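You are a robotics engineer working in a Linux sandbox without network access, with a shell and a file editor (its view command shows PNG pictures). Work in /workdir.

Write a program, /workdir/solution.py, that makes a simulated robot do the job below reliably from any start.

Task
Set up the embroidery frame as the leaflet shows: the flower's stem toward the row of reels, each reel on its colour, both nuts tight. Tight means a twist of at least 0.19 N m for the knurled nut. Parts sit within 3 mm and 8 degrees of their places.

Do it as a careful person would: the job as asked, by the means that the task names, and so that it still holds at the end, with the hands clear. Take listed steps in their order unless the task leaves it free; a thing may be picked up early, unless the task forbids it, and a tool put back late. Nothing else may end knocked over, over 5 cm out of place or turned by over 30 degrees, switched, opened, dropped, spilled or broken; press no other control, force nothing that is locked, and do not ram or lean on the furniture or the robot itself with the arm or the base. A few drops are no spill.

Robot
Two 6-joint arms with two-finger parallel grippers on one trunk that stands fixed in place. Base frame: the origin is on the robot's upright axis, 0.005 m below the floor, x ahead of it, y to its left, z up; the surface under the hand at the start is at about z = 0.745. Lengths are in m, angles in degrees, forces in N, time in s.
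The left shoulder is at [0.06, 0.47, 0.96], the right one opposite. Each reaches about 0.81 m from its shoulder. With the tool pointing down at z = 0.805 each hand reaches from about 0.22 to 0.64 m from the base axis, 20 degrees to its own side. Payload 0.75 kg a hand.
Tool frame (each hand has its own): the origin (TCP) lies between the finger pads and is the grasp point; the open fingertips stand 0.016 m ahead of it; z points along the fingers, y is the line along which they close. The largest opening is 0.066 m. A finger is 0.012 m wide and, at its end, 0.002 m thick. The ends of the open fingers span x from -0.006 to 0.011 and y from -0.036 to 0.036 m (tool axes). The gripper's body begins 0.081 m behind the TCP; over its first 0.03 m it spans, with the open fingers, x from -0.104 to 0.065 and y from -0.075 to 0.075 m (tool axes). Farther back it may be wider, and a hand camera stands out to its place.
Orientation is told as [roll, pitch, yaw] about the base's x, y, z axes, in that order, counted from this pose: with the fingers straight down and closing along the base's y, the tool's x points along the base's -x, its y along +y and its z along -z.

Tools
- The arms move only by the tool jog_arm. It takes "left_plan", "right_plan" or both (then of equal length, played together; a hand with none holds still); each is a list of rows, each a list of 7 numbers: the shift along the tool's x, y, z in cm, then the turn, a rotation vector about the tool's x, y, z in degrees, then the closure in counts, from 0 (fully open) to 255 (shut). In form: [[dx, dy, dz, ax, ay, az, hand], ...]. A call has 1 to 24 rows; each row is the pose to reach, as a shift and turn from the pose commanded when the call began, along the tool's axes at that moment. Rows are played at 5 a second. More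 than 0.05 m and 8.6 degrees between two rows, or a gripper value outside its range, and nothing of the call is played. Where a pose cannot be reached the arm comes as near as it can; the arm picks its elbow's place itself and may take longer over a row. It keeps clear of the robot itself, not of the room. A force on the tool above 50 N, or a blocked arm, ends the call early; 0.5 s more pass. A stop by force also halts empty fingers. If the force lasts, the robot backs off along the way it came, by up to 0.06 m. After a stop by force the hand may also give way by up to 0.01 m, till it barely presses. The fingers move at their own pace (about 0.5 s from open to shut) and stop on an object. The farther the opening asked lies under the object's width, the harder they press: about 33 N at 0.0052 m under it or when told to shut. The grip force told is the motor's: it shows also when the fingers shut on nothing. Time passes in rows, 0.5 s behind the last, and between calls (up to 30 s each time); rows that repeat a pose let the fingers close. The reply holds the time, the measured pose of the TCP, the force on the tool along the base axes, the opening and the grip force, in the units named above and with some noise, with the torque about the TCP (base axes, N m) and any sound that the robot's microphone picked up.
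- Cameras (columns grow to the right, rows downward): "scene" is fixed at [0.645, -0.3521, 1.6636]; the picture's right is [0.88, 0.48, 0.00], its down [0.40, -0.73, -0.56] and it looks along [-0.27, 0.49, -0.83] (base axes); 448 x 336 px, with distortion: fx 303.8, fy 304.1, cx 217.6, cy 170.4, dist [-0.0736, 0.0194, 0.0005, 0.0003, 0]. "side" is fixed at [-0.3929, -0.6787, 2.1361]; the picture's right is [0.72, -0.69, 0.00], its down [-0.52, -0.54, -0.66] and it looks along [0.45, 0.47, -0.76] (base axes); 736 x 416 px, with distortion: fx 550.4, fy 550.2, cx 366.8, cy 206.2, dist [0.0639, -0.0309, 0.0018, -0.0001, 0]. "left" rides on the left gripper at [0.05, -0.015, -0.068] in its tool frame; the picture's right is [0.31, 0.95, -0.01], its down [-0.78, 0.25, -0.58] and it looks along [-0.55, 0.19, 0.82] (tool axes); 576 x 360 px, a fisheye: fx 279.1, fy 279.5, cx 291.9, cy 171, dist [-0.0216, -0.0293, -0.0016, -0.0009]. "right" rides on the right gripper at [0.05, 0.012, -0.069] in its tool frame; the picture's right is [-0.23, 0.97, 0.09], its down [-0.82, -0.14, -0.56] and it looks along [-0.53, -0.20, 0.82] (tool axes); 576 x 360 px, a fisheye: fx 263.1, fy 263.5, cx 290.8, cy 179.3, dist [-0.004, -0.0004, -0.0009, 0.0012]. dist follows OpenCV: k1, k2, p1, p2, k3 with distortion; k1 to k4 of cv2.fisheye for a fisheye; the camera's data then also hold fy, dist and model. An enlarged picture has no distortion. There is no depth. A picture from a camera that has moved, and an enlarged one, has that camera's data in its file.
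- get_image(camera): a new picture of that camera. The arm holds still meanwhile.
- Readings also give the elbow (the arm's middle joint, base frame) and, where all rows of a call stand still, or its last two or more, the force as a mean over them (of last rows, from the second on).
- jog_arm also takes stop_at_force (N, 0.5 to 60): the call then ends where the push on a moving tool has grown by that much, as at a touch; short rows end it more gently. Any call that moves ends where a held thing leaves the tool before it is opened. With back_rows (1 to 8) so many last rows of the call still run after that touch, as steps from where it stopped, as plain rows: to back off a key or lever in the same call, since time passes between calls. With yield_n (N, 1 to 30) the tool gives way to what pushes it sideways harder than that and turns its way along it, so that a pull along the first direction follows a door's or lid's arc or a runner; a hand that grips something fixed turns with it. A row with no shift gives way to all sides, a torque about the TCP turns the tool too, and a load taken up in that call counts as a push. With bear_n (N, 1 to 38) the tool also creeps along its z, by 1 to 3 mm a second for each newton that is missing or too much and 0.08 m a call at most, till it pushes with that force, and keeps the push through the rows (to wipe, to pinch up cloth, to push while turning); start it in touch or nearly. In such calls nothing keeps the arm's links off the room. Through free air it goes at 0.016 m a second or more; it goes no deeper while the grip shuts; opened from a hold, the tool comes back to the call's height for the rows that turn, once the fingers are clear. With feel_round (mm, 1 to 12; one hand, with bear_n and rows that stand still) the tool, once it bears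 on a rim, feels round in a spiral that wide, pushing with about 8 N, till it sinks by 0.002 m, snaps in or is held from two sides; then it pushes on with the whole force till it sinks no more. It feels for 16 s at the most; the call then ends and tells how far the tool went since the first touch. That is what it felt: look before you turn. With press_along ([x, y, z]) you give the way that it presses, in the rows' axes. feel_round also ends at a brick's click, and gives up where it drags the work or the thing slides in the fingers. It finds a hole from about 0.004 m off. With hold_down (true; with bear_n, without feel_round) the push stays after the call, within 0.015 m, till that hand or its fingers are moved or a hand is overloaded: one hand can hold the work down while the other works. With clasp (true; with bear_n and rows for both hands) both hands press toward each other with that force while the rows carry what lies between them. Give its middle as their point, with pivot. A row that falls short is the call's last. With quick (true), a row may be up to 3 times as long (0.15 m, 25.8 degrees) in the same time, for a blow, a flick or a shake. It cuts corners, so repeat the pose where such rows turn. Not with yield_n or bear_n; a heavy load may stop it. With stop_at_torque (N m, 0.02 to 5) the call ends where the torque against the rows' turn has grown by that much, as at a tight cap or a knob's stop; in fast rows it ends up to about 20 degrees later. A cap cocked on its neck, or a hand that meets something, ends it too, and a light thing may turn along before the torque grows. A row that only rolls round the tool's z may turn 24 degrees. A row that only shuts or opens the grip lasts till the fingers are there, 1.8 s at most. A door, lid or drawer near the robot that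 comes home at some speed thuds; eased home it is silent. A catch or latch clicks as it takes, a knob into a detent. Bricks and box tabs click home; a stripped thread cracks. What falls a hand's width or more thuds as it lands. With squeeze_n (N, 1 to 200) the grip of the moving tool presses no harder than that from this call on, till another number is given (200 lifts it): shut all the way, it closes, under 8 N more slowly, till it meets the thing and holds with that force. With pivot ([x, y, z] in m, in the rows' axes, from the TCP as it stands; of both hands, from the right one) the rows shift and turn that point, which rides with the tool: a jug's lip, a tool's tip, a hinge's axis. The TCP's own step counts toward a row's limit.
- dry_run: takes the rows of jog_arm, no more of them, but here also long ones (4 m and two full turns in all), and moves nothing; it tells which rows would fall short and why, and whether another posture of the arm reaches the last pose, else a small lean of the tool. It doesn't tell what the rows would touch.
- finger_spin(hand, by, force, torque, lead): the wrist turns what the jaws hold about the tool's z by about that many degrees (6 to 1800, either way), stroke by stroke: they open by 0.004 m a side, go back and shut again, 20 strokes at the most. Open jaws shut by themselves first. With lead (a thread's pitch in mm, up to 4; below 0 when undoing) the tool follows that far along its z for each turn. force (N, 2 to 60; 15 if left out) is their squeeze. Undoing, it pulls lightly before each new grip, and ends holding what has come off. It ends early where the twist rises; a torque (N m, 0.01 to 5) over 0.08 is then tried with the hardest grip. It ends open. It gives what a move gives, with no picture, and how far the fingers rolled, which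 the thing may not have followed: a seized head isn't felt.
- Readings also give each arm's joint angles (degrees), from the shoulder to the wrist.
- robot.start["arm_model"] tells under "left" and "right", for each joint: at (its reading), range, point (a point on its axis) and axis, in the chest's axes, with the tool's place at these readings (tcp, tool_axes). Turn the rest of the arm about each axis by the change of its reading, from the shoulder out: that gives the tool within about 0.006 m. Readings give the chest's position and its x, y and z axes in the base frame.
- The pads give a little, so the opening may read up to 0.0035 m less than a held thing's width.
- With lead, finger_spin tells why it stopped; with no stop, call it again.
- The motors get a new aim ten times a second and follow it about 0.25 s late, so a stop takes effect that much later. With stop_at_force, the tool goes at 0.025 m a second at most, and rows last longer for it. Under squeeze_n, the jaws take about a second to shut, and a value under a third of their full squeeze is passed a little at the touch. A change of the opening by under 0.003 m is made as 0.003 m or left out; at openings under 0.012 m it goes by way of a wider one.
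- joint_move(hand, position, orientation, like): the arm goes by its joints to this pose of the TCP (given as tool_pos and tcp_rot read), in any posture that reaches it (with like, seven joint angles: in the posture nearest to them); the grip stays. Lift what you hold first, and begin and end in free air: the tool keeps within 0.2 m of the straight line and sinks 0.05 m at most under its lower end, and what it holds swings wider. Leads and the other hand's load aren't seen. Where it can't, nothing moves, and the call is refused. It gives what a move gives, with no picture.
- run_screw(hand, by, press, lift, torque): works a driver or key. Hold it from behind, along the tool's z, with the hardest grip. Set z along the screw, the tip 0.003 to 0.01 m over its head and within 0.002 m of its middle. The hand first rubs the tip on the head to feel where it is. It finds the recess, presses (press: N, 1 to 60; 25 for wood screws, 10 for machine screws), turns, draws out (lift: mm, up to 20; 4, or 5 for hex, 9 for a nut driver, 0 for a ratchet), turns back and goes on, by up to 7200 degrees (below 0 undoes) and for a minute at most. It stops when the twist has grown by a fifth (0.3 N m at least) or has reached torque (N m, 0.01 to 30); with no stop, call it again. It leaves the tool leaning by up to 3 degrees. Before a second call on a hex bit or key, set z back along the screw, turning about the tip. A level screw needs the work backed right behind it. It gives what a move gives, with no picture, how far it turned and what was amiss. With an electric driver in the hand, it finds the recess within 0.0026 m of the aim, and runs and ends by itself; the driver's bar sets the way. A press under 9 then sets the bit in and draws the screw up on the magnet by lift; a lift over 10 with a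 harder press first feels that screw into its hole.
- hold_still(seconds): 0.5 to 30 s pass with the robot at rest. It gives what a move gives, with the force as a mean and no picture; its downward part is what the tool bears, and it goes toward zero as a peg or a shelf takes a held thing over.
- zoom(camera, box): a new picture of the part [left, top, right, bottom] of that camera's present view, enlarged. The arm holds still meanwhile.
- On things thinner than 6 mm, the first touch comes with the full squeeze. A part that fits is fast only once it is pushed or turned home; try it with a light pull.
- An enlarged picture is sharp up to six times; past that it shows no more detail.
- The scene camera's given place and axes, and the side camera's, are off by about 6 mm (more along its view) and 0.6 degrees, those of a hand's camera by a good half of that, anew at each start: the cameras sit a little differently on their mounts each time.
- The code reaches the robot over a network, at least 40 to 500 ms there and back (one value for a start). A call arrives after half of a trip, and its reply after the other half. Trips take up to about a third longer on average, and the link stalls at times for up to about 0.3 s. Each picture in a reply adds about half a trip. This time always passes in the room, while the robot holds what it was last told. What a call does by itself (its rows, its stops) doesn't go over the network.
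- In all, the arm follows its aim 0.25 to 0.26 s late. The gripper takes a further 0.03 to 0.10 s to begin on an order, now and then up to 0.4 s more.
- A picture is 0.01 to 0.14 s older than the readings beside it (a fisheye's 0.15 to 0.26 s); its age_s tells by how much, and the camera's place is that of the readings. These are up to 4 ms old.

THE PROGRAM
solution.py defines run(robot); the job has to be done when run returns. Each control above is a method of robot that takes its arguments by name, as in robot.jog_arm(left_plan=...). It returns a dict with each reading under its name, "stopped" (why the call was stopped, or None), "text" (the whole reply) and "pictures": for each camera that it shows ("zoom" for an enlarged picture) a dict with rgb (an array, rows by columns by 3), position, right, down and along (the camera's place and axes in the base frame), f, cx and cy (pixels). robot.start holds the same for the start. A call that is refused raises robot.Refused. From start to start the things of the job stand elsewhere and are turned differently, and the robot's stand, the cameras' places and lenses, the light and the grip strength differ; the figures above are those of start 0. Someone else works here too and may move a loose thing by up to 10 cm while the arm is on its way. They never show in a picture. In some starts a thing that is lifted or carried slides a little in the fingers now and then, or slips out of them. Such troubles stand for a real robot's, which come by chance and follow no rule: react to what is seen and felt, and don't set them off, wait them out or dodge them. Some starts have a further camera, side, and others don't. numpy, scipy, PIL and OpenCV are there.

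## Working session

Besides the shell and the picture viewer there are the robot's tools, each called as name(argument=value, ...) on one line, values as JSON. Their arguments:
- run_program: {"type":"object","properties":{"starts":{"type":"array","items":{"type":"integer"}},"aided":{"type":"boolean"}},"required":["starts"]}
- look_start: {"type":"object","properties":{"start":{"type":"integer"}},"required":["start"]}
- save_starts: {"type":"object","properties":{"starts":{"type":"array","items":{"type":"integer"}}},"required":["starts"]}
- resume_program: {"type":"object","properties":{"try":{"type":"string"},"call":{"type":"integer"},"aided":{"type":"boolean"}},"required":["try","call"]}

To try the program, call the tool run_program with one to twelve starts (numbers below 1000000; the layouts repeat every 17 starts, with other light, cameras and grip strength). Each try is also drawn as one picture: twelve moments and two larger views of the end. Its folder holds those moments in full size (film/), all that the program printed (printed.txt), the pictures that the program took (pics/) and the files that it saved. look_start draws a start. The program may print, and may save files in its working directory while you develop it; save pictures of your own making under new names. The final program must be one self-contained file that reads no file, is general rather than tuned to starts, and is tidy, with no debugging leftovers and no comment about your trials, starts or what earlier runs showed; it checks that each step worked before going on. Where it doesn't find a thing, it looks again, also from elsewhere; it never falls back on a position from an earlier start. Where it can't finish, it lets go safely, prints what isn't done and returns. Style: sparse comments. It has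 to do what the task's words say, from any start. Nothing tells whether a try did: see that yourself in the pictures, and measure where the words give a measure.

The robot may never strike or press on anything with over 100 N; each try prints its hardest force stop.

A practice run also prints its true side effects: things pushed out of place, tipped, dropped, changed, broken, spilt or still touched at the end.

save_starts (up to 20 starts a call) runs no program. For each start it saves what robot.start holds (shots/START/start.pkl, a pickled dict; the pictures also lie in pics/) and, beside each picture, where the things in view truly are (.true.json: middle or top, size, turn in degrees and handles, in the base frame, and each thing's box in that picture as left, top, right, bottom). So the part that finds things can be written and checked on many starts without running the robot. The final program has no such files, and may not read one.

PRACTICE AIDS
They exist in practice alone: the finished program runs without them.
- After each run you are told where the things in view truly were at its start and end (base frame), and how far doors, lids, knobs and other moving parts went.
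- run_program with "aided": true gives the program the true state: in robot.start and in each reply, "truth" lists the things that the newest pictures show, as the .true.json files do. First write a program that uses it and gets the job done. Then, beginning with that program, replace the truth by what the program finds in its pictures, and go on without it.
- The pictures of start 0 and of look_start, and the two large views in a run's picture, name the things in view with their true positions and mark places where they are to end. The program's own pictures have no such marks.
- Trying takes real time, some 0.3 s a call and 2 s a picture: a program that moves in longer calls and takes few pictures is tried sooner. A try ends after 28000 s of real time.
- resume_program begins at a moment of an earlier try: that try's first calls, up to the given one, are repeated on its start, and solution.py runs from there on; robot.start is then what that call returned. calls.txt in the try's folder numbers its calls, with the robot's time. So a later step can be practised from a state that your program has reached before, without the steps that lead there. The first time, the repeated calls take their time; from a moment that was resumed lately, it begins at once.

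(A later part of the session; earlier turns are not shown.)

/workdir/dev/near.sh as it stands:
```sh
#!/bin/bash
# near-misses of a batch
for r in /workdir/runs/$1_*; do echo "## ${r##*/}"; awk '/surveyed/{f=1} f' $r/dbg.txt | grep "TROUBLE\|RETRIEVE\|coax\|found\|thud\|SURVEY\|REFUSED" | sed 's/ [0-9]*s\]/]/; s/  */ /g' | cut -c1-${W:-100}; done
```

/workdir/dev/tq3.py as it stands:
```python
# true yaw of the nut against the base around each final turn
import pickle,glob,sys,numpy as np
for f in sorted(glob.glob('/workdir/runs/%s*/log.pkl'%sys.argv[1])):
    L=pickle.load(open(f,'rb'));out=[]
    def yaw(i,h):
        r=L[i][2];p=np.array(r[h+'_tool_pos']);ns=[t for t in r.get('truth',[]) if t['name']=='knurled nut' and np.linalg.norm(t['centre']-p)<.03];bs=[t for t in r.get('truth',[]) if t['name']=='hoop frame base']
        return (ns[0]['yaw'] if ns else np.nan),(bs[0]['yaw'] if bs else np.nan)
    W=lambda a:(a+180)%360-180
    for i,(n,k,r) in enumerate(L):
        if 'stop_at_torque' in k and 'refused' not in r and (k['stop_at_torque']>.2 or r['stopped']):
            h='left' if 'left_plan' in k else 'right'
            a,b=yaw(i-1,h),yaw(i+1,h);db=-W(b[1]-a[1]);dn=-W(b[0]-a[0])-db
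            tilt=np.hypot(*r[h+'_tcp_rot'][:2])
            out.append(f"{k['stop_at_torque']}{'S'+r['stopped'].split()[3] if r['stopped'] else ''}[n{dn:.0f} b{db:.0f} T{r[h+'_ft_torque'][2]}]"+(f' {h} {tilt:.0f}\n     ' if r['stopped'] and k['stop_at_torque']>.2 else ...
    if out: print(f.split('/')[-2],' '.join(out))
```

run_program(starts=[244,245,246,247,248,249,250,251,252,253,254,255], aided=true)

```text
start 244: the program ran to its end; ended at 1269 s after 671 calls; force stops 0; side effects: none; picture: runs/043_start244/film.png
truly, at the start (base frame, m): hoop frame base middle [0.42, 0.202, 0.788], turned -75.0 degrees; frame post middle [0.305, -0.047, 0.757], turned -108.0 degrees; frame post middle [0.595, -0.139, 0.757], turned -97.0 degrees; hoop cradle middle [0.306, 0.451, 0.743], turned -89.0 degrees; hooped flower embroidery middle [0.599, 0.521, 0.741], turned -41.0 degrees; clamp ring middle [0.523, -0.012, 0.738], turned 54.0 degrees; yellow floss reel middle [0.349, -0.081, 0.752], turned -66.0 degrees; pink floss reel middle [0.487, -0.147, 0.752], turned 4.0 degrees; green floss reel middle [0.419, -0.07, 0.752], turned 140.0 degrees; pincushion middle [0.406, -0.16, 0.751], turned -94.0 degrees; knurled nut middle [0.288, 0.047, 0.741], turned -172.0 degrees; knurled nut middle [0.338, -0.163, 0.741], turned -30.0 degrees; pencil cup middle [0.327, 0.708, 0.781], turned -125.0 degrees; embroidery frame leaflet middle [0.73, 0.144, 0.866], turned -82.0 degrees
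truly, at the end (base frame, m): hoop frame base middle [0.42, 0.201, 0.788], turned -77.0 degrees; frame post middle [0.431, 0.292, 0.78], turned -65.0 degrees; frame post middle [0.47, 0.123, 0.78], turned -26.0 degrees; hoop cradle middle [0.45, 0.207, 0.814], turned -77.0 degrees; hooped flower embroidery middle [0.45, 0.209, 0.816], turned -77.0 degrees; clamp ring middle [0.451, 0.207, 0.829], turned 103.0 degrees; yellow floss reel middle [0.329, 0.277, 0.775], turned -112.0 degrees; pink floss reel middle [0.338, 0.235, 0.775], turned 62.0 degrees; green floss reel middle [0.348, 0.193, 0.775], turned -132.0 degrees; pincushion middle [0.37, 0.115, 0.774], turned -20.0 degrees; knurled nut middle [0.431, 0.292, 0.84], turned -59.0 degrees; knurled nut middle [0.47, 0.123, 0.84], turned 116.0 degrees; blank card middle [0.428, -0.539, 0.746], turned -119.0 degrees; pencil cup middle [0.327, 0.708, 0.781], turned -125.0 degrees
The frame is set up.
calls 671, real 1936 s, cpu 66 s

start 245: the program ran to its end; ended at 1348 s after 731 calls; force stops 0; side effects: none; picture: runs/043_start245/film.png
truly, at the start (base frame, m): hoop frame base middle [0.471, 0.04, 0.791], turned -102.0 degrees; frame post middle [0.43, -0.326, 0.759], turned 98.0 degrees; frame post middle [0.372, -0.151, 0.759], turned -13.0 degrees; hoop cradle middle [0.391, 0.332, 0.744], turned -96.0 degrees; hooped flower embroidery middle [0.504, -0.199, 0.742], turned -67.0 degrees; clamp ring middle [0.658, 0.327, 0.739], turned -174.0 degrees; green floss reel middle [0.272, -0.307, 0.753], turned 37.0 degrees; pink floss reel middle [0.337, -0.119, 0.753], turned -121.0 degrees; yellow floss reel middle [0.328, -0.185, 0.753], turned -130.0 degrees; pincushion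 middle [0.295, -0.231, 0.752], turned 2.0 degrees; knurled nut middle [0.283, -0.09, 0.741], turned 99.0 degrees; knurled nut middle [0.349, -0.278, 0.741], turned -170.0 degrees; embroidery frame leaflet middle [0.718, -0.057, 0.867], turned -96.0 degrees
truly, at the end (base frame, m): hoop frame base middle [0.472, 0.039, 0.791], turned -102.0 degrees; frame post middle [0.484, -0.054, 0.782], turned 175.0 degrees; frame post middle [0.521, 0.119, 0.782], turned -21.0 degrees; hoop cradle middle [0.503, 0.033, 0.817], turned 78.0 degrees; hooped flower embroidery middle [0.504, 0.034, 0.819], turned -101.0 degrees; clamp ring middle [0.502, 0.033, 0.832], turned 78.0 degrees; green floss reel middle [0.42, 0.151, 0.776], turned 153.0 degrees; pink floss reel middle [0.411, 0.107, 0.776], turned -149.0 degrees; yellow floss reel middle [0.401, 0.065, 0.776], turned -62.0 degrees; pincushion middle [0.387, -0.017, 0.776], turned 5.0 degrees; knurled nut middle [0.484, -0.054, 0.844], turned 31.0 degrees; knurled nut middle [0.521, 0.119, 0.844], turned -77.0 degrees; black thread cone middle [0.423, 0.607, 0.794], turned -134.0 degrees; blank card middle [0.273, -0.67, 0.747], turned -85.0 degrees
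The frame is set up.
calls 731, real 1833 s, cpu 69 s

start 246: the program ran to its end; ended at 1537 s after 732 calls; force stops 0; side effects: none; picture: runs/043_start246/film.png
truly, at the start (base frame, m): hoop frame base middle [0.463, 0.057, 0.808], turned -99.0 degrees; frame post middle [0.415, -0.317, 0.774], turned -176.0 degrees; frame post middle [0.388, -0.241, 0.774], turned 95.0 degrees; hoop cradle middle [0.399, 0.358, 0.758], turned -98.0 degrees; hooped flower embroidery middle [0.528, -0.195, 0.756], turned -105.0 degrees; clamp ring middle [0.592, 0.308, 0.753], turned -107.0 degrees; yellow floss reel middle [0.563, -0.357, 0.767], turned 157.0 degrees; green floss reel middle [0.288, -0.342, 0.767], turned 160.0 degrees; pink floss reel middle [0.406, -0.186, 0.767], turned 174.0 degrees; pincushion middle [0.393, -0.368, 0.767], turned 24.0 degrees; knurled nut middle [0.333, -0.174, 0.755], turned -129.0 degrees; knurled nut middle [0.351, -0.329, 0.755], turned 59.0 degrees
truly, at the end (base frame, m): hoop frame base middle [0.464, 0.057, 0.808], turned -99.0 degrees; frame post middle [0.513, 0.145, 0.799], turned -170.0 degrees; frame post middle [0.483, -0.042, 0.799], turned 71.0 degrees; hoop cradle middle [0.498, 0.052, 0.836], turned 81.0 degrees; hooped flower embroidery middle [0.498, 0.053, 0.838], turned -100.0 degrees; clamp ring middle [0.498, 0.051, 0.852], turned -99.0 degrees; yellow floss reel middle [0.402, 0.174, 0.793], turned -108.0 degrees; green floss reel middle [0.394, 0.127, 0.793], turned 75.0 degrees; pink floss reel middle [0.387, 0.081, 0.793], turned 135.0 degrees; pincushion middle [0.377, -0.008, 0.792], turned -15.0 degrees; knurled nut middle [0.513, 0.146, 0.865], turned -45.0 degrees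; knurled nut middle [0.483, -0.042, 0.865], turned -170.0 degrees; blank card middle [0.383, -0.673, 0.76], turned -89.0 degrees
The frame is set up.
calls 732, real 1993 s, cpu 95 s

start 247: the program ran to its end; ended at 1466 s after 734 calls; force stops 0; side effects: none; picture: runs/043_start247/film.png
truly, at the start (base frame, m): hoop frame base middle [0.379, 0.101, 0.794], turned -84.0 degrees; frame post middle [0.318, -0.097, 0.765], turned 16.0 degrees; frame post middle [0.357, -0.204, 0.765], turned -48.0 degrees; hoop cradle middle [0.265, 0.37, 0.751], turned -108.0 degrees; hooped flower embroidery middle [0.464, -0.101, 0.749], turned 17.0 degrees; clamp ring middle [0.503, 0.391, 0.746], turned 35.0 degrees; yellow floss reel middle [0.365, -0.143, 0.759], turned 95.0 degrees; green floss reel middle [0.501, 0.201, 0.759], turned -135.0 degrees; pink floss reel middle [0.547, -0.242, 0.759], turned -99.0 degrees; pincushion middle [0.385, -0.322, 0.758], turned 2.0 degrees; knurled nut middle [0.37, -0.267, 0.748], turned -90.0 degrees; knurled nut middle [0.524, -0.172, 0.748], turned 14.0 degrees; embroidery frame leaflet middle [0.676, 0.082, 0.874], turned -78.0 degrees; pencil cup middle [0.628, -0.358, 0.789], turned -166.0 degrees
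truly, at the end (base frame, m): hoop frame base middle [0.378, 0.103, 0.794], turned -85.0 degrees; frame post middle [0.401, 0.188, 0.787], turned 20.0 degrees; frame post middle [0.414, 0.022, 0.787], turned -89.0 degrees; hoop cradle middle [0.407, 0.105, 0.819], turned -85.0 degrees; hooped flower embroidery middle [0.406, 0.105, 0.821], turned -88.0 degrees; clamp ring middle [0.408, 0.104, 0.833], turned -85.0 degrees; yellow floss reel middle [0.301, 0.189, 0.781], turned 40.0 degrees; green floss reel middle [0.303, 0.148, 0.781], turned -146.0 degrees; pink floss reel middle [0.307, 0.106, 0.781], turned -64.0 degrees; pincushion middle [0.318, 0.028, 0.781], turned 36.0 degrees; knurled nut middle [0.414, 0.022, 0.845], turned -127.0 degrees; knurled nut middle [0.401, 0.188, 0.845], turned -47.0 degrees; blank card middle [0.46, -0.585, 0.754], turned -47.0 degrees; pencil cup middle [0.628, -0.358, 0.789], turned -166.0 degrees
The frame is set up.
calls 734, real 2014 s, cpu 106 s

start 248: the program ran to its end; ended at 1356 s after 634 calls; force stops 0; side effects: none; picture: runs/043_start248/film.png
truly, at the start (base frame, m): hoop frame base middle [0.394, -0.106, 0.802], turned -90.0 degrees; frame post middle [0.39, -0.446, 0.771], turned -83.0 degrees; frame post middle [0.265, -0.34, 0.771], turned -64.0 degrees; hoop cradle middle [0.306, 0.207, 0.756], turned -78.0 degrees; hooped flower embroidery middle [0.52, -0.36, 0.754], turned -46.0 degrees; clamp ring middle [0.543, 0.224, 0.751], turned 48.0 degrees; yellow floss reel middle [0.545, -0.117, 0.765], turned 1.0 degrees; green floss reel middle [0.35, -0.276, 0.765], turned 51.0 degrees; pink floss reel middle [0.384, -0.337, 0.765], turned 27.0 degrees; pincushion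 middle [0.402, -0.278, 0.764], turned 87.0 degrees; knurled nut middle [0.387, -0.514, 0.754], turned -93.0 degrees; knurled nut middle [0.455, -0.492, 0.754], turned 178.0 degrees; embroidery frame leaflet middle [0.695, -0.174, 0.879], turned -86.0 degrees; pencil cup middle [0.68, 0.132, 0.794], turned -178.0 degrees
truly, at the end (base frame, m): hoop frame base middle [0.391, -0.106, 0.802], turned -90.0 degrees; frame post middle [0.423, -0.193, 0.794], turned -50.0 degrees; frame post middle [0.423, -0.019, 0.794], turned 100.0 degrees; hoop cradle middle [0.423, -0.106, 0.828], turned 90.0 degrees; hooped flower embroidery middle [0.424, -0.105, 0.83], turned -91.0 degrees; clamp ring middle [0.423, -0.106, 0.843], turned 90.0 degrees; yellow floss reel middle [0.319, -0.009, 0.788], turned -10.0 degrees; green floss reel middle [0.318, -0.052, 0.788], turned 96.0 degrees; pink floss reel middle [0.319, -0.096, 0.788], turned 58.0 degrees; pincushion middle [0.322, -0.177, 0.787], turned 86.0 degrees; knurled nut middle [0.423, -0.019, 0.855], turned -120.0 degrees; knurled nut middle [0.423, -0.193, 0.855], turned 40.0 degrees; chalk box middle [0.373, 0.642, 0.755], turned -170.0 degrees; mailer leaflet middle [0.638, 0.592, 0.879], turned -86.0 degrees; pink mailer right inner wall middle [0.321, 0.745, 0.748], turned to 0.0 degrees (shut 90.0, open 0.0)
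truly, parts that move: pink mailer right inner wall turns from 90 (shut) to 0 (open) degrees: 0 at the start, 0 to 0 on the way, 0 at the end
The frame is set up.
calls 634, real 2048 s, cpu 77 s

start 249: the program ran to its end; ended at 1340 s after 607 calls; force stops 0; side effects: none; picture: runs/043_start249/film.png
truly, at the start (base frame, m): hoop frame base middle [0.453, -0.122, 0.789], turned -78.0 degrees; frame post middle [0.39, -0.531, 0.757], turned -85.0 degrees; frame post middle [0.52, -0.526, 0.757], turned -98.0 degrees; hoop cradle middle [0.362, 0.163, 0.743], turned -83.0 degrees; hooped flower embroidery middle [0.6, -0.316, 0.74], turned -85.0 degrees; clamp ring middle [0.559, 0.218, 0.737], turned 109.0 degrees; pink floss reel middle [0.414, -0.312, 0.751], turned -68.0 degrees; green floss reel middle [0.479, -0.337, 0.751], turned -157.0 degrees; yellow floss reel middle [0.43, -0.418, 0.751], turned -93.0 degrees; pincushion middle [0.634, -0.223, 0.751], turned 20.0 degrees; knurled nut middle [0.646, -0.488, 0.74], turned 38.0 degrees; knurled nut middle [0.567, -0.489, 0.74], turned 162.0 degrees; embroidery frame leaflet middle [0.763, -0.17, 0.865], turned -80.0 degrees
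truly, at the end (base frame, m): hoop frame base middle [0.452, -0.121, 0.789], turned -78.0 degrees; frame post middle [0.502, -0.201, 0.781], turned -42.0 degrees; frame post middle [0.465, -0.027, 0.781], turned -10.0 degrees; hoop cradle middle [0.483, -0.114, 0.815], turned -78.0 degrees; hooped flower embroidery middle [0.483, -0.114, 0.817], turned -78.0 degrees; clamp ring middle [0.484, -0.114, 0.83], turned 103.0 degrees; pink floss reel middle [0.359, -0.04, 0.775], turned -41.0 degrees; green floss reel middle [0.368, -0.083, 0.775], turned -115.0 degrees; yellow floss reel middle [0.377, -0.126, 0.775], turned -21.0 degrees; pincushion middle [0.399, -0.208, 0.774], turned 95.0 degrees; knurled nut middle [0.502, -0.201, 0.843], turned 48.0 degrees; knurled nut middle [0.464, -0.027, 0.843], turned -136.0 degrees; chalk box middle [0.362, 0.61, 0.754], turned -164.0 degrees; bead box middle [0.253, 0.591, 0.741], turned -72.0 degrees; mailer leaflet middle [0.631, 0.586, 0.865], turned -80.0 degrees; pink mailer right inner wall middle [0.299, 0.707, 0.734], turned to 0.0 degrees (shut 90.0, open 0.0)
truly, parts that move: pink mailer right inner wall turns from 90 (shut) to 0 (open) degrees: 0 at the start, 0 to 0 on the way, 0 at the end
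The frame is set up.
calls 607, real 1879 s, cpu 113 s

start 250: the program ran to its end; ended at 1719 s after 1038 calls; force stops 0; side effects: none; picture: runs/043_start250/film.png
truly, at the start (base frame, m): hoop frame base middle [0.473, 0.049, 0.803], turned 174.0 degrees; frame post middle [0.343, -0.183, 0.769], turned -107.0 degrees; frame post middle [0.31, -0.242, 0.769], turned -120.0 degrees; hoop cradle middle [0.434, 0.348, 0.754], turned -83.0 degrees; hooped flower embroidery middle [0.713, 0.37, 0.752], turned -7.0 degrees; clamp ring middle [0.533, -0.218, 0.748], turned 84.0 degrees; green floss reel middle [0.457, -0.379, 0.763], turned 5.0 degrees; pink floss reel middle [0.422, -0.236, 0.763], turned 153.0 degrees; yellow floss reel middle [0.583, -0.377, 0.763], turned 61.0 degrees; pincushion middle [0.371, -0.358, 0.762], turned -11.0 degrees; knurled nut middle [0.362, -0.287, 0.751], turned -85.0 degrees; knurled nut middle [0.431, -0.139, 0.751], turned 44.0 degrees; embroidery frame leaflet middle [0.762, -0.068, 0.876], turned -96.0 degrees
truly, at the end (base frame, m): hoop frame base middle [0.475, 0.075, 0.803], turned 177.0 degrees; frame post middle [0.567, 0.036, 0.794], turned 162.0 degrees; frame post middle [0.381, 0.046, 0.794], turned -123.0 degrees; hoop cradle middle [0.474, 0.041, 0.83], turned -3.0 degrees; hooped flower embroidery middle [0.474, 0.04, 0.832], turned 178.0 degrees; clamp ring middle [0.474, 0.041, 0.846], turned 177.0 degrees; green floss reel middle [0.582, 0.148, 0.788], turned 115.0 degrees; pink floss reel middle [0.536, 0.15, 0.788], turned -141.0 degrees; yellow floss reel middle [0.489, 0.152, 0.788], turned 168.0 degrees; pincushion middle [0.401, 0.151, 0.787], turned 15.0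 degrees; knurled nut middle [0.567, 0.037, 0.859], turned -102.0 degrees; knurled nut middle [0.38, 0.045, 0.859], turned -27.0 degrees; grey thread cone middle [0.545, 0.572, 0.801], turned 110.0 degrees; blank card middle [0.334, -0.713, 0.756], turned -90.0 degrees
The frame is set up.
calls 1038, real 2394 s, cpu 116 s

start 251: the program ran to its end; ended at 1218 s after 604 calls; force stops 0; side effects: none; picture: runs/043_start251/film.png
truly, at the start (base frame, m): hoop frame base middle [0.447, 0.178, 0.802], turned -97.0 degrees; frame post middle [0.284, -0.088, 0.77], turned -93.0 degrees; frame post middle [0.278, 0.121, 0.77], turned -174.0 degrees; hoop cradle middle [0.384, 0.432, 0.755], turned -66.0 degrees; hooped flower embroidery middle [0.49, -0.115, 0.753], turned -48.0 degrees; clamp ring middle [0.63, 0.424, 0.75], turned 165.0 degrees; yellow floss reel middle [0.26, -0.183, 0.764], turned -55.0 degrees; pink floss reel middle [0.51, -0.265, 0.764], turned 118.0 degrees; green floss reel middle [0.318, -0.039, 0.764], turned 47.0 degrees; pincushion middle [0.369, -0.126, 0.763], turned -174.0 degrees; knurled nut middle [0.286, 0.046, 0.753], turned 99.0 degrees; knurled nut middle [0.312, -0.182, 0.753], turned -85.0 degrees; embroidery frame leaflet middle [0.714, 0.028, 0.878], turned -95.0 degrees
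truly, at the end (base frame, m): hoop frame base middle [0.446, 0.178, 0.802], turned -97.0 degrees; frame post middle [0.468, 0.085, 0.794], turned -54.0 degrees; frame post middle [0.489, 0.262, 0.794], turned -150.0 degrees; hoop cradle middle [0.478, 0.174, 0.828], turned -97.0 degrees; hooped flower embroidery middle [0.479, 0.175, 0.83], turned -97.0 degrees; clamp ring middle [0.478, 0.174, 0.843], turned 83.0 degrees; yellow floss reel middle [0.384, 0.285, 0.788], turned -77.0 degrees; pink floss reel middle [0.379, 0.241, 0.788], turned -53.0 degrees; green floss reel middle [0.373, 0.198, 0.788], turned 55.0 degrees; pincushion middle [0.367, 0.112, 0.787], turned 165.0 degrees; knurled nut middle [0.489, 0.263, 0.856], turned 96.0 degrees; knurled nut middle [0.468, 0.086, 0.856], turned 153.0 degrees; blank card middle [0.36, -0.606, 0.758], turned -60.0 degrees
The frame is set up.
calls 604, real 1523 s, cpu 90 s

start 252: the program ran to its end; ended at 1313 s after 602 calls; force stops 0; side effects: none; picture: runs/043_start252/film.png
truly, at the start (base frame, m): hoop frame base middle [0.405, 0.166, 0.805], turned -89.0 degrees; frame post middle [0.339, -0.16, 0.772], turned -85.0 degrees; frame post middle [0.248, -0.085, 0.772], turned -98.0 degrees; hoop cradle middle [0.262, 0.444, 0.756], turned -94.0 degrees; hooped flower embroidery middle [0.478, -0.103, 0.754], turned -63.0 degrees; clamp ring middle [0.58, 0.434, 0.751], turned 39.0 degrees; yellow floss reel middle [0.224, -0.008, 0.765], turned 143.0 degrees; green floss reel middle [0.43, -0.231, 0.765], turned -125.0 degrees; pink floss reel middle [0.24, 0.081, 0.765], turned -117.0 degrees; pincushion middle [0.351, -0.051, 0.765], turned -86.0 degrees; knurled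 nut middle [0.225, -0.24, 0.754], turned -134.0 degrees; knurled nut middle [0.335, -0.27, 0.754], turned -113.0 degrees; grey thread cone middle [0.387, 0.673, 0.804], turned -76.0 degrees; embroidery frame leaflet middle [0.653, 0.059, 0.878], turned -89.0 degrees
truly, at the end (base frame, m): hoop frame base middle [0.405, 0.167, 0.805], turned -90.0 degrees; frame post middle [0.439, 0.074, 0.797], turned -10.0 degrees; frame post middle [0.439, 0.261, 0.797], turned -41.0 degrees; hoop cradle middle [0.439, 0.166, 0.833], turned -90.0 degrees; hooped flower embroidery middle [0.439, 0.167, 0.835], turned -90.0 degrees; clamp ring middle [0.439, 0.167, 0.849], turned -90.0 degrees; yellow floss reel middle [0.326, 0.272, 0.791], turned -96.0 degrees; green floss reel middle [0.326, 0.224, 0.791], turned -95.0 degrees; pink floss reel middle [0.326, 0.177, 0.791], turned -3.0 degrees; pincushion middle [0.331, 0.088, 0.79], turned -41.0 degrees; knurled nut middle [0.439, 0.073, 0.862], turned 162.0 degrees; knurled nut middle [0.439, 0.261, 0.862], turned 17.0 degrees; grey thread cone middle [0.387, 0.673, 0.804], turned -76.0 degrees; blank card middle [0.308, -0.603, 0.759], turned -102.0 degrees
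The frame is set up.
calls 602, real 1672 s, cpu 99 s

start 253: the program ran to its end; ended at 1239 s after 557 calls; force stops 0; side effects: none; picture: runs/043_start253/film.png
truly, at the start (base frame, m): hoop frame base middle [0.415, 0.02, 0.79], turned 104.0 degrees; frame post middle [0.379, -0.378, 0.757], turned 65.0 degrees; frame post middle [0.322, -0.167, 0.757], turned -49.0 degrees; hoop cradle middle [0.266, 0.283, 0.742], turned -77.0 degrees; hooped flower embroidery middle [0.562, -0.221, 0.74], turned -37.0 degrees; clamp ring middle [0.513, 0.276, 0.736], turned 17.0 degrees; yellow floss reel middle [0.449, -0.377, 0.751], turned 85.0 degrees; pink floss reel middle [0.363, -0.246, 0.751], turned -118.0 degrees; green floss reel middle [0.421, -0.322, 0.751], turned -36.0 degrees; pincushion middle [0.542, 0.162, 0.75], turned 21.0 degrees; knurled nut middle [0.383, -0.16, 0.739], turned -107.0 degrees; knurled nut middle [0.528, -0.344, 0.739], turned -34.0 degrees; embroidery frame leaflet middle [0.717, -0.017, 0.864], turned -78.0 degrees
truly, at the end (base frame, m): hoop frame base middle [0.412, 0.025, 0.79], turned 104.0 degrees; frame post middle [0.357, 0.107, 0.782], turned -176.0 degrees; frame post middle [0.402, -0.073, 0.782], turned -80.0 degrees; hoop cradle middle [0.379, 0.017, 0.818], turned -76.0 degrees; hooped flower embroidery middle [0.379, 0.017, 0.82], turned 104.0 degrees; clamp ring middle [0.38, 0.017, 0.833], turned -76.0 degrees; yellow floss reel middle [0.512, -0.056, 0.776], turned 174.0 degrees; pink floss reel middle [0.502, -0.011, 0.776], turned -133.0 degrees; green floss reel middle [0.49, 0.033, 0.776], turned 83.0 degrees; pincushion middle [0.466, 0.117, 0.775], turned 20.0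 degrees; knurled nut middle [0.402, -0.073, 0.846], turned 139.0 degrees; knurled nut middle [0.357, 0.106, 0.846], turned 33.0 degrees; chalk box middle [0.293, 0.751, 0.76], turned -70.0 degrees; mailer leaflet middle [0.562, 0.735, 0.864], turned -78.0 degrees
The frame is set up.
calls 557, real 1668 s, cpu 52 s

start 254: the program ran to its end; ended at 1181 s after 600 calls; force stops 0; side effects: none; picture: runs/043_start254/film.png
truly, at the start (base frame, m): hoop frame base middle [0.398, 0.057, 0.799], turned -85.0 degrees; frame post middle [0.32, -0.203, 0.764], turned -74.0 degrees; frame post middle [0.259, -0.319, 0.764], turned -86.0 degrees; hoop cradle middle [0.279, 0.317, 0.748], turned -96.0 degrees; hooped flower embroidery middle [0.49, -0.2, 0.746], turned -53.0 degrees; clamp ring middle [0.502, 0.352, 0.743], turned 42.0 degrees; yellow floss reel middle [0.359, -0.177, 0.758], turned -51.0 degrees; pink floss reel middle [0.346, -0.242, 0.758], turned -92.0 degrees; green floss reel middle [0.232, -0.123, 0.758], turned 39.0 degrees; pincushion middle [0.396, -0.356, 0.757], turned -76.0 degrees; knurled nut middle [0.461, -0.393, 0.745], turned 170.0 degrees; knurled nut middle [0.464, -0.316, 0.745], turned 128.0 degrees; embroidery frame leaflet middle [0.663, -0.062, 0.87], turned -87.0 degrees
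truly, at the end (base frame, m): hoop frame base middle [0.398, 0.057, 0.799], turned -85.0 degrees; frame post middle [0.442, -0.036, 0.79], turned -114.0 degrees; frame post middle [0.423, 0.156, 0.79], turned -37.0 degrees; hoop cradle middle [0.433, 0.06, 0.827], turned 95.0 degrees; hooped flower embroidery middle [0.433, 0.06, 0.829], turned -85.0 degrees; clamp ring middle [0.433, 0.06, 0.843], turned -85.0 degrees; yellow floss reel middle [0.308, 0.156, 0.783], turned -137.0 degrees; pink floss reel middle [0.312, 0.109, 0.783], turned -132.0 degrees; green floss reel middle [0.317, 0.061, 0.783], turned -75.0 degrees; pincushion middle [0.329, -0.031, 0.782], turned -56.0 degrees; knurled nut middle [0.442, -0.036, 0.857], turned 179.0 degrees; knurled nut middle [0.424, 0.156, 0.857], turned -19.0 degrees; grey thread cone middle [0.466, 0.639, 0.799], turned 152.0 degrees; blank card middle [0.344, -0.705, 0.75], turned -70.0 degrees
The frame is set up.
calls 600, real 1653 s, cpu 63 s

start 255: the program ran to its end; ended at 1368 s after 657 calls; force stops 0; side effects: none; picture: runs/043_start255/film.png
truly, at the start (base frame, m): hoop frame base middle [0.461, 0.186, 0.799], turned -85.0 degrees; frame post middle [0.381, -0.148, 0.768], turned -134.0 degrees; frame post middle [0.34, -0.019, 0.768], turned -80.0 degrees; hoop cradle middle [0.336, 0.49, 0.754], turned -85.0 degrees; hooped flower embroidery middle [0.515, -0.099, 0.752], turned -62.0 degrees; clamp ring middle [0.679, 0.453, 0.75], turned -81.0 degrees; yellow floss reel middle [0.332, 0.045, 0.763], turned 160.0 degrees; green floss reel middle [0.284, -0.124, 0.763], turned -112.0 degrees; pink floss reel middle [0.404, -0.199, 0.763], turned -35.0 degrees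; pincushion middle [0.497, -0.205, 0.762], turned -62.0 degrees; knurled nut middle [0.302, -0.197, 0.752], turned 152.0 degrees; knurled nut middle [0.438, -0.239, 0.752], turned -72.0 degrees; embroidery frame leaflet middle [0.715, 0.094, 0.877], turned -93.0 degrees
truly, at the end (base frame, m): hoop frame base middle [0.461, 0.187, 0.799], turned -85.0 degrees; frame post middle [0.498, 0.104, 0.791], turned -69.0 degrees; frame post middle [0.484, 0.274, 0.791], turned -44.0 degrees; hoop cradle middle [0.491, 0.189, 0.824], turned -85.0 degrees; hooped flower embroidery middle [0.491, 0.189, 0.826], turned -85.0 degrees; clamp ring middle [0.492, 0.19, 0.838], turned -86.0 degrees; yellow floss reel middle [0.383, 0.275, 0.785], turned -166.0 degrees; green floss reel middle [0.386, 0.233, 0.785], turned -122.0 degrees; pink floss reel middle [0.389, 0.191, 0.785], turned -76.0 degrees; pincushion middle [0.4, 0.112, 0.785], turned 3.0 degrees; knurled nut middle [0.485, 0.274, 0.85], turned 84.0 degrees; knurled nut middle [0.498, 0.105, 0.85], turned 137.0 degrees; blank card middle [0.342, -0.542, 0.758], turned -85.0 degrees; grey thread cone middle [0.627, -0.367, 0.803], turned -111.0 degrees; pattern card middle [0.599, -0.576, 0.758], turned -95.0 degrees
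The frame is set up.
calls 657, real 1854 s, cpu 103 s
```

```bash
cd /workdir && for r in runs/043_*; do echo "## $r $(grep 'ASKEW\|STRADDLE' $r/dbg.txt | sed 's/\[[0-9]* [0-9]*s\] //; s/ASKEW //; s/ true (/\//; s/, 0)//; s/STRADDLE.*/S/' | tr '\n' ' ')"; done; dev/near.sh 043 | grep -v coax | head -80; python3 dev/tq3.py 043; python3 dev/nutz.py 043
```

```text
## runs/043_start244 -0.2/0.0 0.0/0.0 1.1/0.0 1.2/0.0 
## runs/043_start245 -0.3/0.0 0.4/0.0 -2.4/0.0 1.3/1.0 
## runs/043_start246 -0.3/0.0 -0.6/0.0 0.8/-1.0 0.2/-1.0 
## runs/043_start247 -0.8/-1.0 -0.4/0.0 -0.6/-1.0 -48.2/-1.0 S 7.3/7.0 S 5.2/5.0 S -2.8/-3.0 
## runs/043_start248 -0.6/-1.0 -0.7/-1.0 -0.3/0.0 -0.4/-1.0 
## runs/043_start249 0.3/0.0 0.3/0.0 -0.1/0.0 0.6/0.0 
## runs/043_start250 1.0/1.0 0.8/1.0 0.5/0.0 1.3/1.0 
## runs/043_start251 0.5/1.0 0.1/1.0 -0.0/1.0 0.8/0.0 
## runs/043_start252 -0.2/0.0 -0.0/0.0 -0.2/0.0 0.1/0.0 
## runs/043_start253 0.5/0.0 0.3/0.0 0.4/0.0 0.8/0.0 
## runs/043_start254 0.3/0.0 0.3/0.0 -0.4/0.0 0.5/0.0 
## runs/043_start255 0.3/1.0 0.4/0.0 -0.3/0.0 0.3/0.0 
## 043_start244
## 043_start245
## 043_start246
[309] RETRIEVE cradle True cradle err [0.4 0.4 0.6] tilt 0.2/0 yaw -100.5/-101.0
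## 043_start247
[201] RETRIEVE post True post err [-0.2 -1.3 -0.4] tilt 0.4/0
[371] RETRIEVE nut False nut err [-2.1 2.2 -0.2] tilt 0.0/0
[371] TROUBLE the nut is not where it was put
[381] examined found 0 nut err [-2. 2.1 -0.2] tilt 0.0/0
## 043_start248
## 043_start249
[296] TROUBLE the left arm was stopped in row 4 (left hand): the held thing left the tool; the comma
[316] RETRIEVE ring True ring err [-0.2 0.3 1. ] tilt 3.7/4 yaw 101.2/96.0
[354] examined found 0 nut err [ 1. 1. -0.2] tilt 0.0/0
## 043_start250
[596] RETRIEVE nut True nut err [0.5 0.2 1.8] tilt 0.9/0
[609] RETRIEVE nut True nut err [-0.4 1.6 -0.5] tilt 0.7/0
[664] RETRIEVE nut True nut err [1.6 0.8 3.3] tilt 0.6/0
[671] RETRIEVE nut True nut err [0.5 0.8 0.2] tilt 0.4/0
[680] RETRIEVE nut True nut err [1.2 1.3 7.7] tilt 1.9/0
[697] RETRIEVE nut True nut err [-0.5 0.4 0.2] tilt 0.7/0
[701] TROUBLE the left hand presses on something
## 043_start251
[92] RETRIEVE pink False pink err [53. 80.1 -0.1] tilt 0.0/0
[92] TROUBLE the pink is not where it was
[102] found pink 0 pink err [ 0.2 -1.5 -0.1] tilt 0.0/0
[250] RETRIEVE post True post err [ 0.1 -0.7 0.6] tilt 0.9/0
## 043_start252
[412] RETRIEVE nut True nut err [-0.1 -0. 2.1] tilt 1.0/0
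## 043_start253
[437] RETRIEVE nut True nut err [ 0. -0.3 -2.2] tilt 1.0/0
## 043_start254
[243] RETRIEVE cradle True cradle err [ 0.5 -0.3 0.4] tilt 0.8/1 yaw -99.2/-99.0
## 043_start255
043_start244 0.13S17[n107 b-0 T-0.32] 0.29[n6 b-0 T0.19] 0.13S3[n1 b-0 T-0.28] 0.25S7[n1 b-0 T-0.02] left 10
      0.13S10[n64 b-0 T-0.19] 0.29[n17 b-0 T0.33] 0.13S2[n0 b-0 T-0.2] 0.25[n1 b-0 T0.39] 0.13S3[n0 b-0 T-0.18] 0.21[n1 b-0 T0.31] 0.13S2[n0 b-0 T-0.18] 0.21[n1 b-0 T0.35] 0.13S2[n0 b-0 T-0.18] 0.13S3[n0 b-0 T-0.1] 0.19S3[n0 b-0 T-0.2]
043_start245 0.13S18[n126 b-0 T-0.05] 0.29[n4 b-0 T0.12] 0.13S3[n1 b-0 T-0.08] 0.25[n2 b-1 T0.1] 0.13S3[n1 b-1 T-0.12] 0.21S6[n0 b-0 T0.0] left 3
      0.13S6[n34 b1 T-0.23] 0.29S17[n8 b-0 T-0.08] right 18
     
043_start246 0.13S11[n68 b-0 T-0.37] 0.29S8[n7 b-0 T-0.07] left 5
      0.13S19[n135 b-0 T-0.53] 0.29S3[n0 b-0 T-0.4] right 24
     
043_start247 0.13S7[n44 b-0 T-0.2] 0.29[n4 b-0 T0.36] 0.13S2[n-4 b-0 T-0.36] 0.25S7[n0 b-0 T0.02] left 4
      0.13S20[n139 b-0 T-0.28] 0.29[n5 b-0 T0.38] 0.13S3[n-5 b-0 T-0.27] 0.25[n3 b-0 T0.42] 0.13S2[n1 b-0 T-0.26] 0.21S3[n0 b-0 T-0.29] left 4
     
043_start248 0.13S9[n62 b-0 T-0.16] 0.29S7[n5 b-0 T-0.07] right 8
      0.13S23[n164 b-0 T-0.23] 0.29[n8 b-0 T0.31] 0.13S2[n0 b-0 T-0.2] 0.25[n1 b-0 T0.27] 0.13S2[n0 b-0 T-0.13] 0.21[n1 b-0 T0.26] 0.13S11[n4 b-0 T-0.23] 0.21S3[n0 b-0 T-0.15] right 9
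     
043_start249 0.13S16[n108 b-0 T-0.38] 0.29S3[n1 b-0 T-0.29] right 14
      0.13S12[n75 b-0 T-0.22] 0.29S11[n12 b-0 T-0.05] right 4
     
043_start250 0.13S12[n82 b-0 T-0.29] 0.29[n1 b-0 T0.32] 0.13S5[n0 b1 T-0.28] 0.13S4[n3 b-0 T-0.32] 0.29[n3 b-0 T0.19] 0.13S4[n-2 b-0 T-0.35] 0.25[n1 b-0 T0.36] 0.13S3[n0 b-1 T-0.27] 0.21[n2 b-0 T0.26] 0.13S5[n-1 b-0 T-0.42] 0.21[n1 b-0 T0.29] 0.13S2[n1 b-1 T-0.19] 0.29[n1 b-0 T0.3] 0.13S2[n-1 b-0 T-0.2] 0.25[n0 b-0 T0.26] 0.13S6[n0 b-0 T-0.12] 0.21[n1 b-0 T0.15] 0.13S7[n1 b-1 T-0.18] 0.21S3[n1 b-1 T-0.36] left 39
      0.13S9[n53 b-0 T-0.33] 0.29[n3 b-0 T0.06] 0.13S2[n0 b-0 T-0.18] 0.25[n1 b-0 T0.17] 0.13S2[n1 b-0 T-0.18] 0.21[n1 b-0 T0.21] 0.13S3[n0 b-0 T-0.2] 0.21[n0 b1 T0.1] 0.13S3[n0 b-0 T-0.23] 0.2S4[n0 b-0 T-0.03]
043_start251 0.13S9[n60 b-0 T-0.26] 0.29S8[n9 b-0 T-0.07] left 1
      0.13S4[n18 b-0 T-0.36] 0.29S4[n3 b-0 T-0.09] left 1
     
043_start252 0.13S21[n145 b-0 T-0.32] 0.29S3[n1 b-0 T0.08] left 10
      0.13S5[n17 b-0 T-0.21] 0.29S4[n4 b-0 T-0.07] left 2
     
043_start253 0.13S12[n82 b-0 T-0.36] 0.29S10[n10 b-0 T-0.28] right 11
      0.13S10[n68 b-0 T-0.21] 0.29S5[n1 b-0 T-0.1] left 2
     
043_start254 0.13S9[n60 b-0 T-0.39] 0.29S12[n9 b-0 T-0.11] left 9
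      0.13S6[n25 b-0 T-0.25] 0.29[n9 b-0 T0.41] 0.13S3[n-5 b-0 T-0.32] 0.25S11[n1 b-0 T-0.17] right 5
     
043_start255 0.13S6[n34 b-0 T-0.23] 0.29S10[n9 b-0 T-0.28] left 3
      0.13S20[n138 b-0 T-0.26] 0.29[n7 b-0 T0.24] 0.13S2[n5 b-0 T-0.35] 0.25S4[n0 b-0 T-0.23] left 3
     
043_start244 | n 10 xy 0.0 zerr -0.7..1.3 end 1.0 | n 19 xy 0.0 zerr -0.1..1.0 end 1.0
043_start245 | n 12 xy 0.0 zerr -0.2..0.6 end 0.3 | n 18 xy 0.0 zerr -0.1..0.8 end 0.3
043_start246 | n  9 xy 0.0 zerr -0.4..0.7 end 0.2 | n 18 xy 0.0 zerr -0.6..0.3 end 0.2
043_start247 | n 12 xy 0.1 zerr -1.7..0.2 end -0.6 | n 16 xy 0.0 zerr -0.6..-0.1 end -0.4
043_start248 | n 14 xy 0.0 zerr -0.1..0.8 end 0.1 | n 14 xy 0.0 zerr 0.1..1.2 end 0.1
043_start249 | n 16 xy 0.0 zerr -0.7..1.1 end -0.7 | n  8 xy 0.0 zerr -0.7..0.7 end -0.7
043_start250 | n 49 xy 0.0 zerr -1.3..6.1 end -0.1 | n 15 xy 0.0 zerr -0.4..0.9 end -0.1
043_start251 | n  7 xy 0.0 zerr -0.6..0.8 end -0.6 | n  6 xy 0.0 zerr -1.1..-0.2 end -0.6
043_start252 | n  8 xy 0.0 zerr 0.0..1.8 end 0.0 | n  9 xy 0.0 zerr -0.6..0.2 end 0.0
043_start253 | n  9 xy 0.0 zerr -0.6..1.2 end -0.1 | n  9 xy 0.0 zerr -1.0..-0.0 end -0.1
043_start254 | n  7 xy 0.0 zerr -0.6..1.8 end -0.6 | n  9 xy 0.0 zerr -0.7..0.8 end -0.6
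043_start255 | n  9 xy 0.0 zerr -0.4..0.2 end -0.2 | n 10 xy 0.0 zerr -1.1..-0.1 end -0.2
```

```bash
cd /workdir && grep "turn \|stroke" runs/043_start250/dbg.txt | cut -c1-170
```

```text
[477 832s] turn 30 0.13 stop False w 0.0254 Tz 0.16 before ((0.866, 19.0, 0), ([0.473, 0.049], 174.0))
[480 837s] stroke left tilt 40 12
[493 864s] turn 90 0.13 stop False w 0.0252 Tz 0.23 before ((0.866, -10.0, 0), ([0.473, 0.049], 174.0))
[498 874s] turn 90 0.13 stop False w 0.0252 Tz 0.18 before ((0.865, -101.0, 0), ([0.473, 0.049], 174.0))
[503 885s] turn 90 0.13 stop False w 0.0252 Tz 0.22 before ((0.865, 168.0, 0), ([0.473, 0.05], 174.0))
[511 900s] turn 90 0.13 stop False w 0.0252 Tz 0.2 before ((0.865, 78.0, 0), ([0.473, 0.049], 174.0))
[521 915s] turn 90 0.13 stop False w 0.025 Tz 0.0 before ((0.864, -13.0, 0), ([0.473, 0.05], 174.0))
[528 926s] turn 90 0.13 stop False w 0.0252 Tz 0.2 before ((0.864, -103.0, 0), ([0.474, 0.05], 174.0))
[537 940s] turn 90 0.13 stop False w 0.025 Tz 0.19 before ((0.864, 167.0, 0), ([0.474, 0.051], 174.0))
[544 953s] turn 90 0.13 stop False w 0.025 Tz 0.17 before ((0.863, 77.0, 0), ([0.475, 0.051], 175.0))
[553 966s] turn 90 0.13 stop False w 0.025 Tz 0.24 before ((0.863, -13.0, 0), ([0.475, 0.051], 174.0))
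[570 988s] turn 90 0.13 stop False w 0.0252 Tz 0.23 before ((0.863, -103.0, 0), ([0.475, 0.051], 174.0))
[580 1002s] turn 90 0.13 stop False w 0.025 Tz 0.28 before ((0.862, 168.0, 0), ([0.476, 0.051], 174.0))
[593 1020s] turn 90 0.13 stop False w 0.0252 Tz 0.19 before ((0.862, 78.0, 0), ([0.477, 0.051], 174.0))
[600 1031s] turn 90 0.13 stop False w 0.025 Tz 0.2 before ((0.862, -12.0, 0), ([0.478, 0.051], 174.0))
[606 1041s] turn 90 0.13 stop False w 0.0254 Tz 0.22 before ((0.861, -95.0, 0), ([0.478, 0.052], 174.0))
[616 1058s] turn 90 0.13 stop False w 0.0252 Tz 0.24 before ((0.861, 173.0, 0), ([0.477, 0.053], 174.0))
[624 1071s] turn 90 0.13 stop False w 0.0252 Tz 0.19 before ((0.861, 80.0, 0), ([0.478, 0.053], 174.0))
[634 1085s] turn 90 0.13 stop False w 0.0252 Tz 0.23 before ((0.86, -11.0, 0), ([0.478, 0.053], 174.0))
[639 1095s] turn 90 0.13 stop False w 0.0252 Tz 0.28 before ((0.86, -102.0, 0), ([0.478, 0.053], 174.0))
[645 1106s] turn 90 0.13 stop False w 0.0252 Tz 0.26 before ((0.86, 168.0, 0), ([0.48, 0.052], 174.0))
[655 1120s] turn 90 0.13 stop False w 0.0252 Tz 0.17 before ((0.859, 79.0, 0), ([0.48, 0.052], 174.0))
[660 1130s] turn 90 0.13 stop True w 0.0254 Tz -0.29 before ((0.859, -11.0, 0), ([0.481, 0.052], 173.0))
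[677 1155s] turn 24 0.29 stop False w 0.0252 Tz 0.32 before ((0.859, -93.0, 0), ([0.483, 0.051], 173.0))
[686 1166s] turn 90 0.13 stop True w 0.0254 Tz -0.28 before ((0.859, -94.0, 0), ([0.483, 0.051], 173.0))
[708 1195s] stroke left tilt 40 12
[721 1212s] turn 90 0.13 stop True w 0.025 Tz -0.32 before ((0.859, -90.0, 0), ([0.478, 0.061], 175.0))
[735 1231s] turn 24 0.29 stop False w 0.025 Tz 0.19 before ((0.859, -92.0, 0), ([0.478, 0.063], 175.0))
[741 1238s] turn 90 0.13 stop True w 0.025 Tz -0.35 before ((0.859, -95.0, 0), ([0.478, 0.063], 176.0))
[751 1251s] turn 24 0.25 stop False w 0.025 Tz 0.36 before ((0.859, -93.0, 0), ([0.477, 0.065], 176.0))
[758 1258s] turn 90 0.13 stop True w 0.0257 Tz -0.27 before ((0.859, -94.0, 0), ([0.477, 0.065], 176.0))
[772 1276s] turn 24 0.21 stop False w 0.0252 Tz 0.26 before ((0.859, -93.0, 0), ([0.477, 0.066], 177.0))
[780 1285s] turn 90 0.13 stop True w 0.025 Tz -0.42 before ((0.859, -95.0, 0), ([0.477, 0.067], 177.0))
[788 1298s] turn 24 0.21 stop False w 0.025 Tz 0.29 before ((0.859, -94.0, 0), ([0.477, 0.068], 177.0))
[801 1314s] turn 90 0.13 stop False w 0.0252 Tz 0.34 before ((0.859, -96.0, 0), ([0.477, 0.068], 177.0))
[806 1321s] turn 90 0.13 stop True w 0.0254 Tz -0.19 before ((0.859, -99.0, 0), ([0.477, 0.068], 177.0))
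[814 1332s] turn 24 0.29 stop False w 0.0252 Tz 0.3 before ((0.859, -99.0, 0), ([0.477, 0.069], 178.0))
[821 1340s] turn 90 0.13 stop True w 0.0254 Tz -0.2 before ((0.859, -100.0, 0), ([0.477, 0.069], 178.0))
[828 1350s] turn 24 0.25 stop False w 0.0254 Tz 0.26 before ((0.859, -99.0, 0), ([0.478, 0.071], 178.0))
[833 1356s] turn 90 0.13 stop True w 0.0254 Tz -0.12 before ((0.859, -100.0, 0), ([0.478, 0.07], 178.0))
[851 1378s] turn 24 0.21 stop False w 0.0254 Tz 0.15 before ((0.859, -100.0, 0), ([0.478, 0.071], 178.0))
[857 1386s] turn 90 0.13 stop True w 0.0254 Tz -0.18 before ((0.859, -101.0, 0), ([0.478, 0.071], 178.0))
[865 1394s] turn 24 0.21 stop True w 0.0252 Tz -0.36 before ((0.859, -101.0, 0), ([0.477, 0.072], 179.0))
[909 1454s] turn 68 0.13 stop False w 0.0257 Tz 0.14 before ((0.866, 89.0, 0), ([0.477, 0.072], 179.0))
[912 1459s] stroke left tilt -0 43
[926 1498s] turn 322 0.13 stop False w 0.0257 Tz 0.04 before ((0.865, 22.0, 0), ([0.477, 0.072], 179.0))
[934 1522s] turn 322 0.13 stop False w 0.025 Tz 0.06 before ((0.864, 59.0, 0), ([0.477, 0.072], 179.0))
[943 1547s] turn 322 0.13 stop False w 0.0252 Tz 0.1 before ((0.863, 103.0, 0), ([0.477, 0.072], 179.0))
[951 1572s] turn 322 0.13 stop False w 0.0256 Tz 0.05 before ((0.862, 136.0, 0), ([0.477, 0.072], 179.0))
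[959 1596s] turn 322 0.13 stop False w 0.0257 Tz 0.01 before ((0.861, 173.0, 0), ([0.477, 0.072], 179.0))
[966 1616s] turn 322 0.13 stop True w 0.025 Tz -0.33 before ((0.86, -149.0, 0), ([0.477, 0.072], 178.0))
[975 1634s] turn 24 0.29 stop False w 0.0254 Tz 0.06 before ((0.859, -19.0, 0), ([0.477, 0.072], 178.0))
[980 1639s] turn 322 0.13 stop True w 0.0254 Tz -0.18 before ((0.859, -22.0, 0), ([0.477, 0.072], 178.0))
[986 1649s] turn 24 0.25 stop False w 0.0248 Tz 0.17 before ((0.859, -22.0, 0), ([0.477, 0.072], 178.0))
[992 1655s] turn 322 0.13 stop True w 0.025 Tz -0.18 before ((0.859, -23.0, 0), ([0.476, 0.073], 178.0))
[999 1666s] turn 24 0.21 stop False w 0.0248 Tz 0.21 before ((0.859, -24.0, 0), ([0.476, 0.073], 178.0))
[1005 1672s] turn 322 0.13 stop True w 0.0252 Tz -0.2 before ((0.859, -25.0, 0), ([0.476, 0.074], 178.0))
[1011 1683s] turn 24 0.21 stop False w 0.025 Tz 0.1 before ((0.859, -26.0, 0), ([0.476, 0.074], 178.0))
[1017 1689s] turn 322 0.13 stop True w 0.025 Tz -0.23 before ((0.859, -27.0, 0), ([0.475, 0.074], 177.0))
[1027 1699s] turn 24 0.2 stop True w 0.025 Tz -0.03 before ((0.859, -27.0, 0), ([0.475, 0.075], 177.0))
```

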